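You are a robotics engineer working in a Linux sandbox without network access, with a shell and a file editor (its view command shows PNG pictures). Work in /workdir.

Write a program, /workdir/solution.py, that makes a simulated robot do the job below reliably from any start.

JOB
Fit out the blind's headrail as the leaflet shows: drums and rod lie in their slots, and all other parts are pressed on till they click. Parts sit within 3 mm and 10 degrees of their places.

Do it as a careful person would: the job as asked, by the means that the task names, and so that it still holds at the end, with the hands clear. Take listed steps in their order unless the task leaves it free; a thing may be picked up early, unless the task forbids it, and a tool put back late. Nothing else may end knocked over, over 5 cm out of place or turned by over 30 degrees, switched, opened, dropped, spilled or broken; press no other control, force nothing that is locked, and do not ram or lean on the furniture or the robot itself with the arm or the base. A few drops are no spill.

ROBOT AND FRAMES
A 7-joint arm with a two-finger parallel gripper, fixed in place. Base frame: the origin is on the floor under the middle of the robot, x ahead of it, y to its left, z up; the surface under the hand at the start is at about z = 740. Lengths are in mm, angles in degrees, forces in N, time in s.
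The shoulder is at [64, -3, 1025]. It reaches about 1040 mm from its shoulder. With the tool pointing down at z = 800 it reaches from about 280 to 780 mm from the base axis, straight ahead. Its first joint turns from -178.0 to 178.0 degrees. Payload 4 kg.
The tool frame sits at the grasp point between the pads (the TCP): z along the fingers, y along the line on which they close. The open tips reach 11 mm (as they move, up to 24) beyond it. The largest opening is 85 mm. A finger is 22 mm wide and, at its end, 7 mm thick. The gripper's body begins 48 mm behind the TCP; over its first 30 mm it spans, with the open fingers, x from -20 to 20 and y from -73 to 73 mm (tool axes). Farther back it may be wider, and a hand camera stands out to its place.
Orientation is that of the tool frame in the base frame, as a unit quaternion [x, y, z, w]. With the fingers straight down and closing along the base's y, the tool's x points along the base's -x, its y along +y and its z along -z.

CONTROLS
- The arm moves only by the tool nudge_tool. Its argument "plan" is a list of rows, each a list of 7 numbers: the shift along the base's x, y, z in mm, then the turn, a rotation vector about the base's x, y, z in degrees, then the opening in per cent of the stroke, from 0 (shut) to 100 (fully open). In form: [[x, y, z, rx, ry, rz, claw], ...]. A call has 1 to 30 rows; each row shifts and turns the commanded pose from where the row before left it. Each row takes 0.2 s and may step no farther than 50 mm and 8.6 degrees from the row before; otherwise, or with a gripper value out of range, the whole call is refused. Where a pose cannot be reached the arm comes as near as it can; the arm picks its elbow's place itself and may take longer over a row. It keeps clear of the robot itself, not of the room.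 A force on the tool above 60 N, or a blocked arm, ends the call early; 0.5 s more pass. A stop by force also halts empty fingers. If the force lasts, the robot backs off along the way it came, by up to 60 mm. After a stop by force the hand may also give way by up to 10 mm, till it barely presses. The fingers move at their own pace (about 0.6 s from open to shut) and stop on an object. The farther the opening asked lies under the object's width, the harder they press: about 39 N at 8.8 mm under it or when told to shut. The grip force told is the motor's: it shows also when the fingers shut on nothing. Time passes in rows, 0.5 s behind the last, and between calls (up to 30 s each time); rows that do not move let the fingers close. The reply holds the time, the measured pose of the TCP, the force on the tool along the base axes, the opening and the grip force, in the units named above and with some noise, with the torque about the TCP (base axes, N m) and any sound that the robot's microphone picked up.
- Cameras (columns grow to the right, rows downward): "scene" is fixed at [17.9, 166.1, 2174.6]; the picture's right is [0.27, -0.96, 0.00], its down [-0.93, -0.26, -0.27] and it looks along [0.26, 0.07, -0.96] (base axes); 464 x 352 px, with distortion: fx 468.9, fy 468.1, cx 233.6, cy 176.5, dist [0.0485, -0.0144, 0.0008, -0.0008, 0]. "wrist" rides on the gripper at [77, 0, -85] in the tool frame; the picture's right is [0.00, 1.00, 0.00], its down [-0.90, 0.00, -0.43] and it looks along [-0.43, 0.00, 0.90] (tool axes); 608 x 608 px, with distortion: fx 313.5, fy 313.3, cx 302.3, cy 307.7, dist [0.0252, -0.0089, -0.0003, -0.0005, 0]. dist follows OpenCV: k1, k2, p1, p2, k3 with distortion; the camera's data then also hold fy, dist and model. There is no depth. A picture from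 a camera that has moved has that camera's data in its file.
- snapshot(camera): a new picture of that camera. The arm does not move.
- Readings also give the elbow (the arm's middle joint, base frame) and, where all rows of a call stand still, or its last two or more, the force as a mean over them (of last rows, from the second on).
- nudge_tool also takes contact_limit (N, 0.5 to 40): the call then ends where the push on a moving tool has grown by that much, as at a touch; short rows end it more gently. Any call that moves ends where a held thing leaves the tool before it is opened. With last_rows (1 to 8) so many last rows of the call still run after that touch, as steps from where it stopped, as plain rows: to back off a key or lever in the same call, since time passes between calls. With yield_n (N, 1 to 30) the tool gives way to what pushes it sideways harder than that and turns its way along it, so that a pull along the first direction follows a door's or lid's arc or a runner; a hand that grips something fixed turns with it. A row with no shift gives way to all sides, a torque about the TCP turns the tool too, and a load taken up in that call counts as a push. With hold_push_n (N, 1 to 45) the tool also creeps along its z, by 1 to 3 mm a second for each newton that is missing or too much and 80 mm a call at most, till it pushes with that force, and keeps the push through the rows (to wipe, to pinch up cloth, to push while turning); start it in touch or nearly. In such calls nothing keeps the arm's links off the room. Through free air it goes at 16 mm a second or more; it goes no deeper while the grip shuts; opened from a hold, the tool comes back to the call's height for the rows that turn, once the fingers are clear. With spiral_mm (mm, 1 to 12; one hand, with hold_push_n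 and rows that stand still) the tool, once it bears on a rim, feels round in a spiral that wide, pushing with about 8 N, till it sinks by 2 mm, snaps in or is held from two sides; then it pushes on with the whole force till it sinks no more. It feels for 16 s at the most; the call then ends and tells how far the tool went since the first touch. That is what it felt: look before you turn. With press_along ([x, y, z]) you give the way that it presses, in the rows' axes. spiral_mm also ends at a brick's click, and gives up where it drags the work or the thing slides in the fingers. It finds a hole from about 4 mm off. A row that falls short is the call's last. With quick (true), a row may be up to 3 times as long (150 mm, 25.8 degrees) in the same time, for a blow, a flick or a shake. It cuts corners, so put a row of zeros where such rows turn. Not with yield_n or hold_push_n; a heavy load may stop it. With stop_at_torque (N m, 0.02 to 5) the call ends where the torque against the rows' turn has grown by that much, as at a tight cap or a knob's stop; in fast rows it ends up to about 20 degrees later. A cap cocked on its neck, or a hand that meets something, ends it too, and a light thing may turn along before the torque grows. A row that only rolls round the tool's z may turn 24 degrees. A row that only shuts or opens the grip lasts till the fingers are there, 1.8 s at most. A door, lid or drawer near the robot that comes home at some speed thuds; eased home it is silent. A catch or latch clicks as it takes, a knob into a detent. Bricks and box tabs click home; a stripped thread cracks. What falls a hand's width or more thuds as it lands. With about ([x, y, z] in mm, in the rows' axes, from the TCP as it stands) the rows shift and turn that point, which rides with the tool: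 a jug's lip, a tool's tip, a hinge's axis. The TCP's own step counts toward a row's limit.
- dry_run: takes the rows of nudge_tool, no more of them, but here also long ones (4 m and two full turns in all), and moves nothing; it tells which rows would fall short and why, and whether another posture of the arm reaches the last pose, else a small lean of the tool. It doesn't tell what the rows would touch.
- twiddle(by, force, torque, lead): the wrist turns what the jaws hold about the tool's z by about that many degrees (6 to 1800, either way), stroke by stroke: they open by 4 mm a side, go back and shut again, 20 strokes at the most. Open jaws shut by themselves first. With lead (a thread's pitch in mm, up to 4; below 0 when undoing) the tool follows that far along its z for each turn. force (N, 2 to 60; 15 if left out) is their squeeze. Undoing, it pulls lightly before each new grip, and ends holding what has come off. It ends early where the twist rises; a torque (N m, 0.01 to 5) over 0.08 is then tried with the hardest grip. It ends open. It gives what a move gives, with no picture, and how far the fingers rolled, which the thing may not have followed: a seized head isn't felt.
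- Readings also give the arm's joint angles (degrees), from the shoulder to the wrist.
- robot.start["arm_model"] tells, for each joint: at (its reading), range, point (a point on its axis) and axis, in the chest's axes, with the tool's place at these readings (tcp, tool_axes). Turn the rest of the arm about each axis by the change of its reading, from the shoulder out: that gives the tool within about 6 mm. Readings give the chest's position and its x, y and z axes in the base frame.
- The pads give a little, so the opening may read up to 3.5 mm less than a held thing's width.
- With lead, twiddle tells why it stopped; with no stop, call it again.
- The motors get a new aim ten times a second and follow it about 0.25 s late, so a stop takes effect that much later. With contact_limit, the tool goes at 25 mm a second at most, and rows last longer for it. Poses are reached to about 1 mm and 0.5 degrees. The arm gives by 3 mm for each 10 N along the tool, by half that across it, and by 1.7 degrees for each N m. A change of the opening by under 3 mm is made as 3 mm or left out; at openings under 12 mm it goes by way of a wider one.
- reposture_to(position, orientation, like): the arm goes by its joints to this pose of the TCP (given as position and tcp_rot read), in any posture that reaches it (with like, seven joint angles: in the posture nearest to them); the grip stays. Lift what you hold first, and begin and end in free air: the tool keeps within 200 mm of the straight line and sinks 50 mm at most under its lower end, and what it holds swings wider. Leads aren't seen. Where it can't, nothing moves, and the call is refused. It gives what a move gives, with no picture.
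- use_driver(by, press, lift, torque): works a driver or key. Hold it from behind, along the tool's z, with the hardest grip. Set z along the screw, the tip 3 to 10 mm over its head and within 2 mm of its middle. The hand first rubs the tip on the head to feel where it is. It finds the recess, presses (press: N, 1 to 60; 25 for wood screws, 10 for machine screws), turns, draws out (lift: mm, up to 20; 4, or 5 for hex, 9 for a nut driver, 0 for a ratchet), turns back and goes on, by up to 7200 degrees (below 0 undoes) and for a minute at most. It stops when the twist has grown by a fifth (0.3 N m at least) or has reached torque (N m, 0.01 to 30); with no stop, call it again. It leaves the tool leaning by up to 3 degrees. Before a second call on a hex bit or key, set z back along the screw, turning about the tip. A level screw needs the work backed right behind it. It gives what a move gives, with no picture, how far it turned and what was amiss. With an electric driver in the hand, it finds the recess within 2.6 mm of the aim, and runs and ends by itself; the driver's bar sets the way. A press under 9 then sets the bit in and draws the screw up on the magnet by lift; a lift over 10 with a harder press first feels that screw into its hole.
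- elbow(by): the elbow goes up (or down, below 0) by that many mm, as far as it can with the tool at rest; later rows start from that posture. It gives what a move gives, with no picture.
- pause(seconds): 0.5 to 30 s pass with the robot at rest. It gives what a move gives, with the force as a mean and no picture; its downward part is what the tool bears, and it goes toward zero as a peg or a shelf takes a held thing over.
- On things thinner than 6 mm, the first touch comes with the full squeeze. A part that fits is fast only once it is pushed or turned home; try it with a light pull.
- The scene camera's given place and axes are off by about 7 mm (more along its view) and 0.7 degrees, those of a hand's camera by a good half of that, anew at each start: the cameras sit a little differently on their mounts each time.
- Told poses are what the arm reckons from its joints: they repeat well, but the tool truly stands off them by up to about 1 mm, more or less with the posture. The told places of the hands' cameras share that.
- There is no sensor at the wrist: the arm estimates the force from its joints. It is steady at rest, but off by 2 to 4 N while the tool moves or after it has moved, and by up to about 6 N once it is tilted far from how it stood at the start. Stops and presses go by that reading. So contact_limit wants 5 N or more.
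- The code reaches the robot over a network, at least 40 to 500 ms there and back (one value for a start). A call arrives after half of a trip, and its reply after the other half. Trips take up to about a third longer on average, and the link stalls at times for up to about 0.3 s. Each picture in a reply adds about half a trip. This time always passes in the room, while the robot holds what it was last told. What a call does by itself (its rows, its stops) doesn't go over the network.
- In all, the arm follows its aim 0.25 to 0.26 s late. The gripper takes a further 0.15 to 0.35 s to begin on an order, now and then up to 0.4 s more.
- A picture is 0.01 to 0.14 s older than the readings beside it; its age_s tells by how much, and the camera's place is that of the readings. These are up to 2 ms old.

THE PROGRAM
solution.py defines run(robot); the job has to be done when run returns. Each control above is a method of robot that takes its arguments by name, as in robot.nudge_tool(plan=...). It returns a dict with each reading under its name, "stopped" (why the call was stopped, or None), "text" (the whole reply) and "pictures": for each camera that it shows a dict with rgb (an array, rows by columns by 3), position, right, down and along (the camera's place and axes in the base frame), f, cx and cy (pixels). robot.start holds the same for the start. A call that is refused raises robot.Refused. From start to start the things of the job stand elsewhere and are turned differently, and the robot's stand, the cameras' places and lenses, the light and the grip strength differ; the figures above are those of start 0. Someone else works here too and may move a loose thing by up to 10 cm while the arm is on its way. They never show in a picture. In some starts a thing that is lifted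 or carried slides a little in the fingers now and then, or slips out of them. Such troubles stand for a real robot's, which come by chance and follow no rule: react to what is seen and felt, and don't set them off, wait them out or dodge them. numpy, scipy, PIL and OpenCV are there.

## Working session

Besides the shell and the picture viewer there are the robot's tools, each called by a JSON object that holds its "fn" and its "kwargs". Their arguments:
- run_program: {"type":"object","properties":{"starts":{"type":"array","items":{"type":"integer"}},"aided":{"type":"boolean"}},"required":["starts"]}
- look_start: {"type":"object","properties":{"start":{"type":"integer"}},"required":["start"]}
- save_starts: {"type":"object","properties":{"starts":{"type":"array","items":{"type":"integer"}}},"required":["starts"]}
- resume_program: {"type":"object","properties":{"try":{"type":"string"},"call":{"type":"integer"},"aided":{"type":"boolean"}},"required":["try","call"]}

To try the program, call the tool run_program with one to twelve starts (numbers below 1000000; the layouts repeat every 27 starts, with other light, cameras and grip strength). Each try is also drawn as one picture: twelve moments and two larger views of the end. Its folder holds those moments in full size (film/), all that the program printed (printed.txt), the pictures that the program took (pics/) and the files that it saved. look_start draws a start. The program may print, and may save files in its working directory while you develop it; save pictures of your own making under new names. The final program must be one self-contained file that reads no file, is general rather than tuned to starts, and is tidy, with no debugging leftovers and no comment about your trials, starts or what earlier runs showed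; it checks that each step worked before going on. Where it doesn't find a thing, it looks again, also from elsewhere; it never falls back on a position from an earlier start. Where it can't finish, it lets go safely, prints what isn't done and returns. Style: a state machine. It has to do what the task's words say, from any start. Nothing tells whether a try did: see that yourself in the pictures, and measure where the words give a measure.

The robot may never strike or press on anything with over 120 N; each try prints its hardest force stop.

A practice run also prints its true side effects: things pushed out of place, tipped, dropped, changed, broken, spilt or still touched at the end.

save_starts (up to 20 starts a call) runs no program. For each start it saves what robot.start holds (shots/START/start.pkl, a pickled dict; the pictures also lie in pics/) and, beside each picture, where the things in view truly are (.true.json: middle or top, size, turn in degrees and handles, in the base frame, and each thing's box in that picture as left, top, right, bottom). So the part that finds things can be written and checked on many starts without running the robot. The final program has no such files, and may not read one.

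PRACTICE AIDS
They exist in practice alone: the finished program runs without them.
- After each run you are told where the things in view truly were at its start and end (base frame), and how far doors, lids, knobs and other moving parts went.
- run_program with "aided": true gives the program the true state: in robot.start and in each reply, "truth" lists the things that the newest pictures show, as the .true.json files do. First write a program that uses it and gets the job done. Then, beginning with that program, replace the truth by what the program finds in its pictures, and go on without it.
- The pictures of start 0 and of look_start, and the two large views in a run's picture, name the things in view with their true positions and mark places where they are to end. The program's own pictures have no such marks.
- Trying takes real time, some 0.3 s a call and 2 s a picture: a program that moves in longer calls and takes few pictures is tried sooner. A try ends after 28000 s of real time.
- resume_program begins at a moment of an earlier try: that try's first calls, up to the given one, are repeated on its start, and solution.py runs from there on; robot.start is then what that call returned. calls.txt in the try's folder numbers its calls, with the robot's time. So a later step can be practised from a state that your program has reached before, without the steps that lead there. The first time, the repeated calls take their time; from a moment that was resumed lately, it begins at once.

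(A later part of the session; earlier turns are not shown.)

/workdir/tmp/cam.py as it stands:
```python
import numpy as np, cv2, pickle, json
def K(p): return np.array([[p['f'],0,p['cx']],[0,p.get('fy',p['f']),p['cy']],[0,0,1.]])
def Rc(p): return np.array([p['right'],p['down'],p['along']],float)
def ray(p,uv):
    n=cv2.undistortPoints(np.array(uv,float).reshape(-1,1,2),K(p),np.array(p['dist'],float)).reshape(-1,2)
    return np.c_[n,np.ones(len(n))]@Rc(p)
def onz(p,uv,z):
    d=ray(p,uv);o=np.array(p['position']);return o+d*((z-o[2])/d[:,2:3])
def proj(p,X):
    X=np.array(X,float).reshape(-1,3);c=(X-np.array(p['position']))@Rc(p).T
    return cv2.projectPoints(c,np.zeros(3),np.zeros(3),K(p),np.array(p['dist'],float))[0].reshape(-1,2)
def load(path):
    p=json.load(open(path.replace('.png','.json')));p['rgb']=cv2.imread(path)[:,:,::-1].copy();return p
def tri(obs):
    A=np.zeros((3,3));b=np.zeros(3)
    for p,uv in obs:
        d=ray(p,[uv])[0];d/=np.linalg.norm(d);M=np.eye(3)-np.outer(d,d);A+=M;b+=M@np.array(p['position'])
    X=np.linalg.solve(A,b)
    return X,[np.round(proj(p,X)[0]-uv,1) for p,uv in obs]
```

```bash
cd /workdir; head -30 runs/005_start4/printed.txt; python3 -c "
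import cv2,glob,numpy as np
fs=sorted(glob.glob('runs/005_start4/pics/*wrist.png'))
print([f[-13:-10] for f in fs])
ims=[cv2.resize(cv2.imread(f)[:400],None,fx=1.5,fy=1.5,interpolation=cv2.INTER_CUBIC) for f in fs[1:14]]
cv2.imwrite('tmp/a.png',np.vstack([np.hstack(ims[r*2:r*2+2]) for r in range(2)]))
cv2.imwrite('tmp/b.png',np.vstack([np.hstack(ims[4+r*2:r*2+6]) for r in range(2)]))
cv2.imwrite('tmp/c.png',np.vstack([np.hstack([ims[8],ims[10]]),np.hstack([ims[11],ims[12]])]))
"
```

```text
jump 7.0 [ 0.  -0.2 -0.3] [ -26.   34.    0.  115. -118.   40.  149.] [-24.0, 34.2, 2.3, 115.0, -117.2, 41.2, 147.3] None
t: 7.0
position: [676.2, -99.3, 946.0]
tcp_rot: [0.86, 0.119, 0.492, -0.068]
force: [3.1, -2.4, 0.1]
ft_torque: [0.1, -0.07, 0.26]
opening: 85.2
gripper_force: 0.1
joint angles: [-24.0, 34.2, 2.3, 115.0, -117.2, 41.2, 147.3]
elbow: [273.9, -101.0, 1373.0]
chest position: [-0.1, -0.2, 1024.9]
chest axes: [[1.0, 0.0, 0.0], [0.0, 1.0, 0.0], [0.0, 0.0, 1.0]]
60 240 [744.2, 75.4, 896.6] [13.0, 43.8, 18.4, 111.4, -148.5, 40.6, 151.5]
160 240 [771.6, -19.5, 896.2] [-1.0, 46.0, 16.1, 103.5, -130.5, 41.3, 142.6]
265 240 [799.8, -122.2, 895.4] [-11.7, 50.7, 17.0, 91.9, -115.8, 44.8, 131.7]
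365 240 [826.3, -217.0, 894.5] [-19.9, 57.1, 19.0, 75.6, -101.8, 49.0, 117.4]
365 150 [783.4, -230.0, 818.0] [-23.8, 62.1, 16.6, 83.2, -111.5, 53.0, 134.7]
265 150 [755.8, -135.0, 817.3] [-15.7, 57.0, 15.1, 98.8, -124.5, 51.8, 147.4]
160 150 [727.9, -32.1, 818.8] [-4.6, 53.7, 14.0, 111.3, -140.8, 52.8, 158.2]
60 150 [701.1, 64.0, 818.2] [17.8, 54.8, 27.0, 119.2, -153.4, 58.7, 152.5]
60 110 [681.8, 58.2, 784.0] [17.3, 60.2, 26.8, 121.6, -156.3, 66.0, 154.9]
150 110 [706.2, -27.4, 783.6] [6.2, 61.4, 29.5, 114.8, -143.7, 66.8, 151.0]
220 110 [724.0, -95.8, 783.2] [-1.3, 63.2, 31.8, 107.3, -135.3, 67.2, 146.1]
310 110 [749.0, -182.1, 782.7] [-10.0, 66.4, 33.9, 94.6, -126.2, 67.1, 138.1]
365 110 [762.8, -234.9, 783.3] [-15.2, 68.9, 34.6, 85.9, -122.2, 67.4, 133.3]
jump 47.7 [ 0.7 -0.4  0.5] [-12.  18.   0. 104.  -0.  58.  12.] [-11.3, 18.2, 0.9, 103.3, -0.5, 58.6, 12.2] None
jump 80.8 [0.6 0.7 0. ] [ -0.  21.   0. 110.  -0.  49. 107.] [-2.5, 21.6, -3.4, 109.6, 1.9, 48.8, 104.8] None
ladder drum {'name': 'ladder drum', 'centre': [293.0, -196.0, 753.0], 'size': [38.0, 27.0, 27.0], 'yaw': -160.0, 'tilt': 0, 'foot_top_z': [740.0, 767.0]}
jump 110.1 [ 0.2  0.2 -0.3] [ -40.   12.    0.  124.    0.   44. -135.] [-38.4, 11.8, 2.3, 124.6, -0.8, 43.5, -134.0] None
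drum cradle {'name': 'drum cradle', 'centre': [340.0, 216.0, 755.0], 'size': [34.0, 49.0, 30.0], 'yaw': -78.0, 'tilt': 0, 'foot_top_z': [740.0, 770.0]}
['000', '004', '007', '009', '011', '014', '016', '019', '021', '023', '026', '028', '030', '033', '037', '039', '042', '044', '046', '049', '051', '053', '056', '058', '061', '066', '069', '071', '074', '076', '081', '083', '086', '089', '091', '094', '099', '101', '104', '106', '108', '111', '116', '118', '121', '123', '125', '128', '132', '135', '137', '140', '142', '144', '149', '151', '153', '156', '158', '160', '165', '167', '169', '171', '174', '176', '181', '183', '185', '187', '190', '192']
```

View /workdir/tmp/a.png

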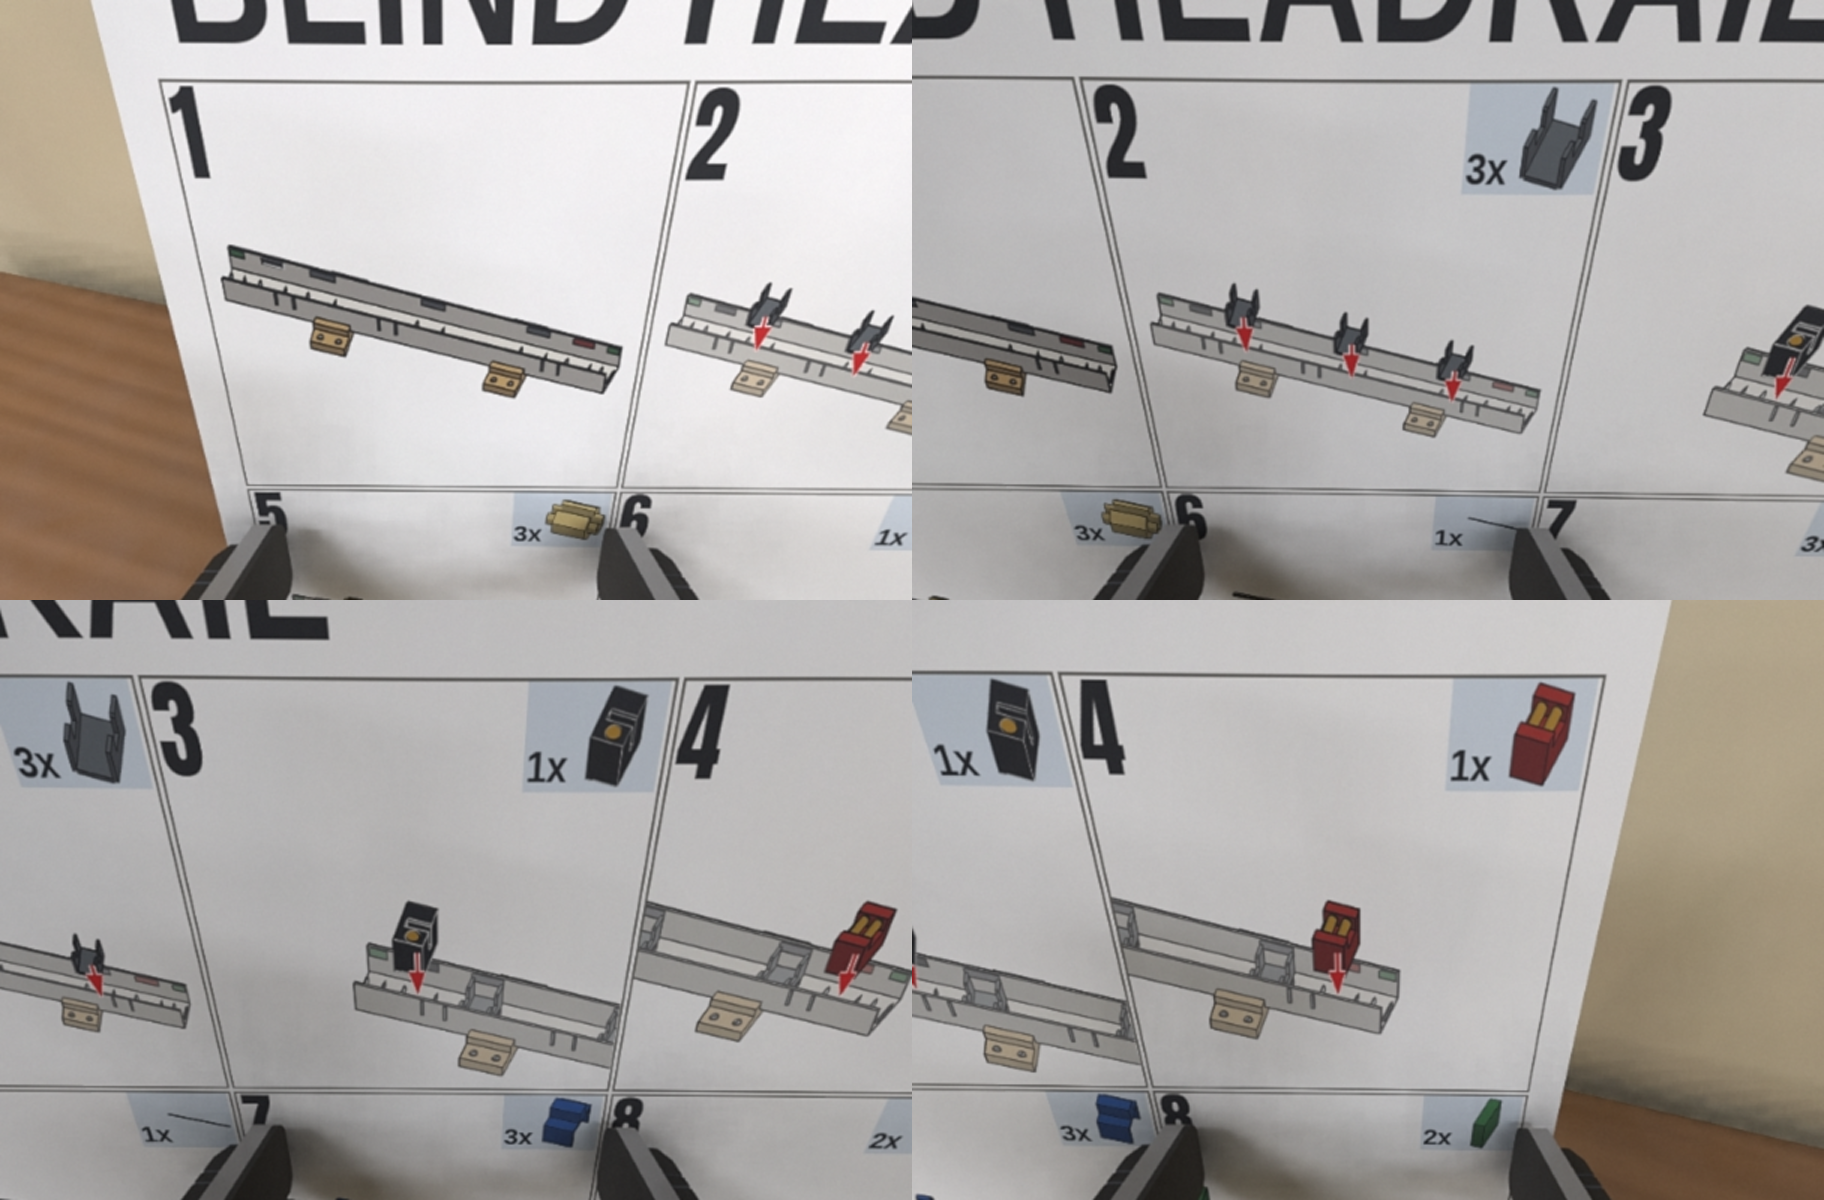

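View /workdir/tmp/c.png

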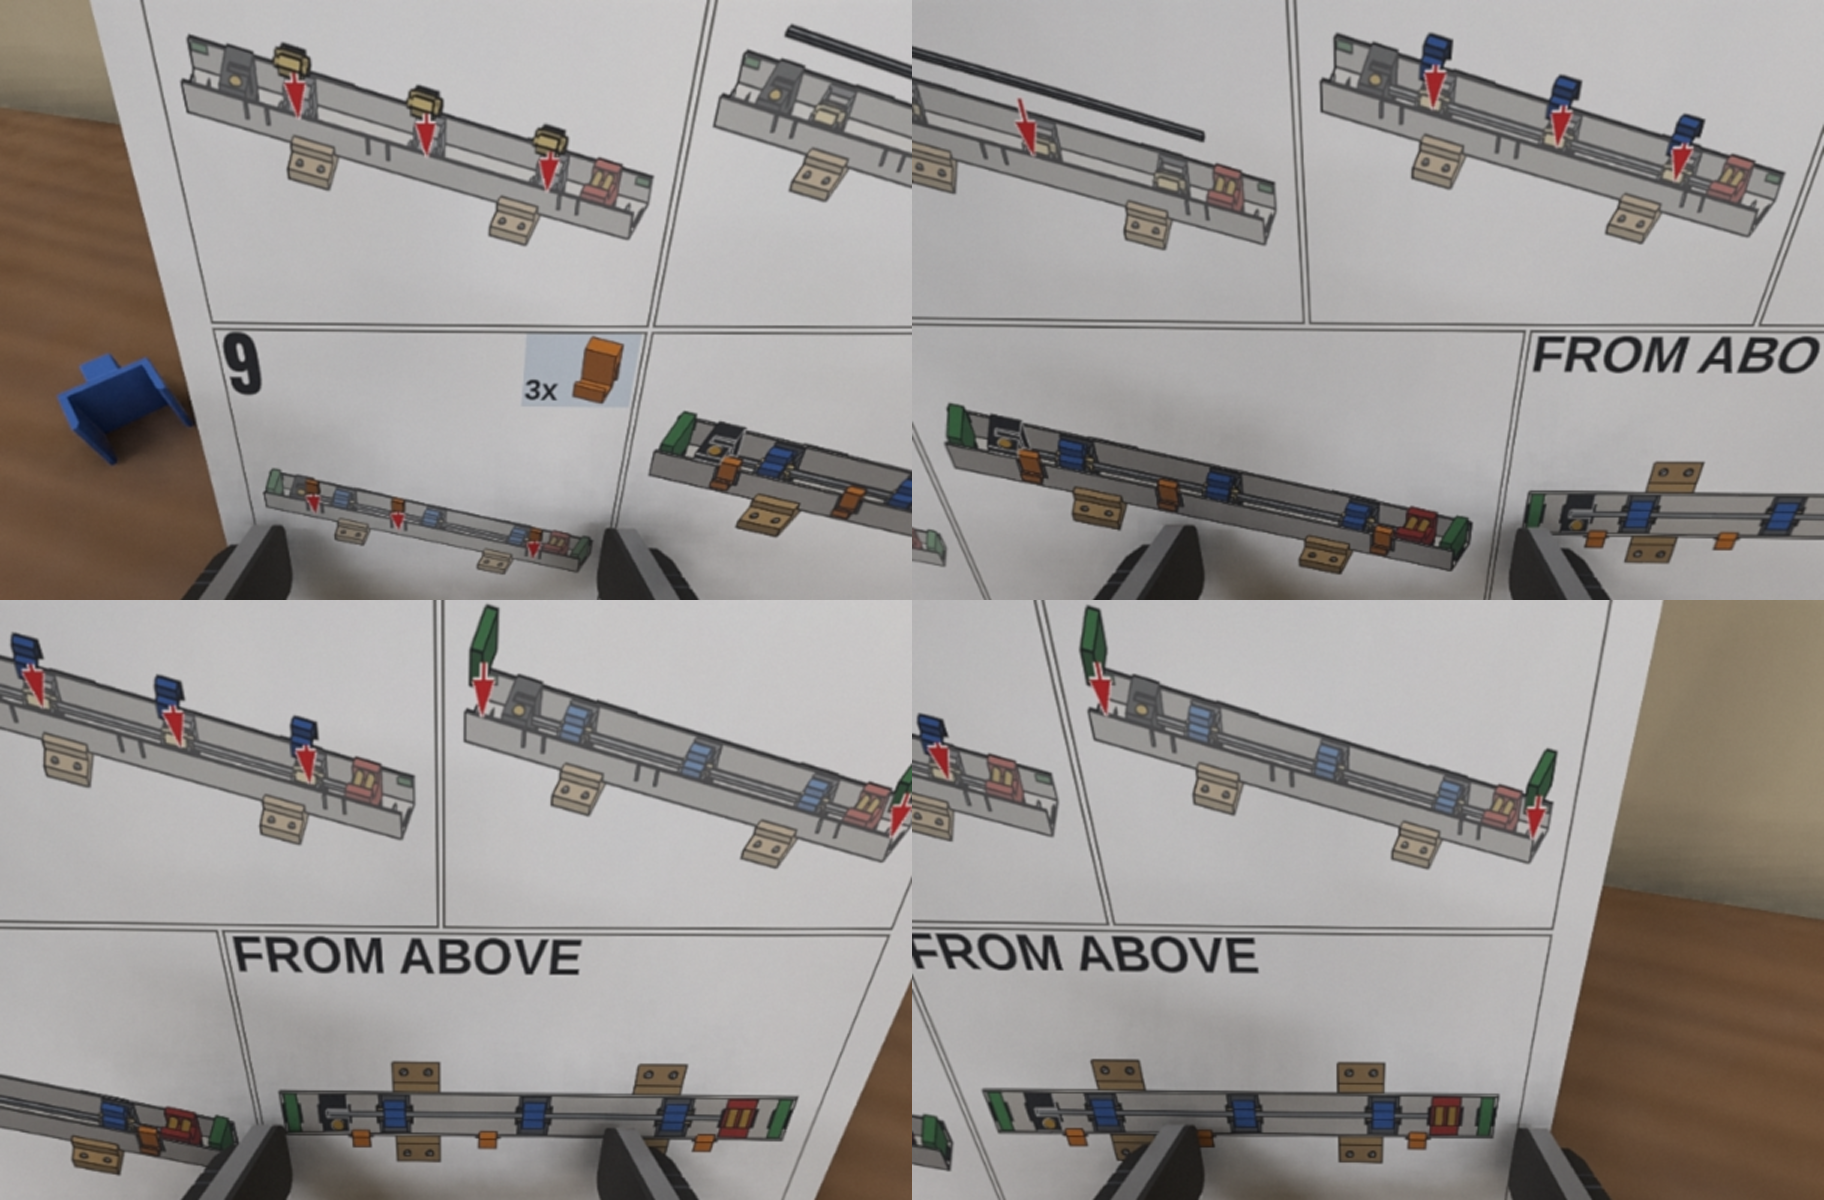

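```bash
cd /workdir; cat > tmp/crops.py <<'E'
import sys;sys.path.insert(0,'tmp')
from cam import *
import glob
fs=sorted(glob.glob('runs/005_start4/pics/*wrist.png'))[-42:]
C=[(293,-196,753),(340,216,755),(416,271,755),(602,-344,756),(639,355,752),(333,-92,747),(505,-448,750)]
for k in range(7):
    out=[]
    for f in fs[k*6:k*6+6]:
        p=load(f);u,v=proj(p,[C[k]])[0];h=100 if k not in (0,4,6) else 75
        M=np.array([[600/(2*h),0,300-u*300/h],[0,300/h,300-v*300/h]])
        o=cv2.warpAffine(p['rgb'][:,:,::-1],M,(600,600),flags=cv2.INTER_CUBIC)
        if k==2: o=(255*(o/255.)**.55).astype(np.uint8)
        cv2.putText(o,f[-13:-10],(5,25),0,.8,(255,255,255),2)
        out.append(o)
    cv2.imwrite(f'tmp/p{k}.png',np.vstack([np.hstack(out[:3]),np.hstack(out[3:])]))
E
python3 tmp/crops.py
```

```text
(no output)
```

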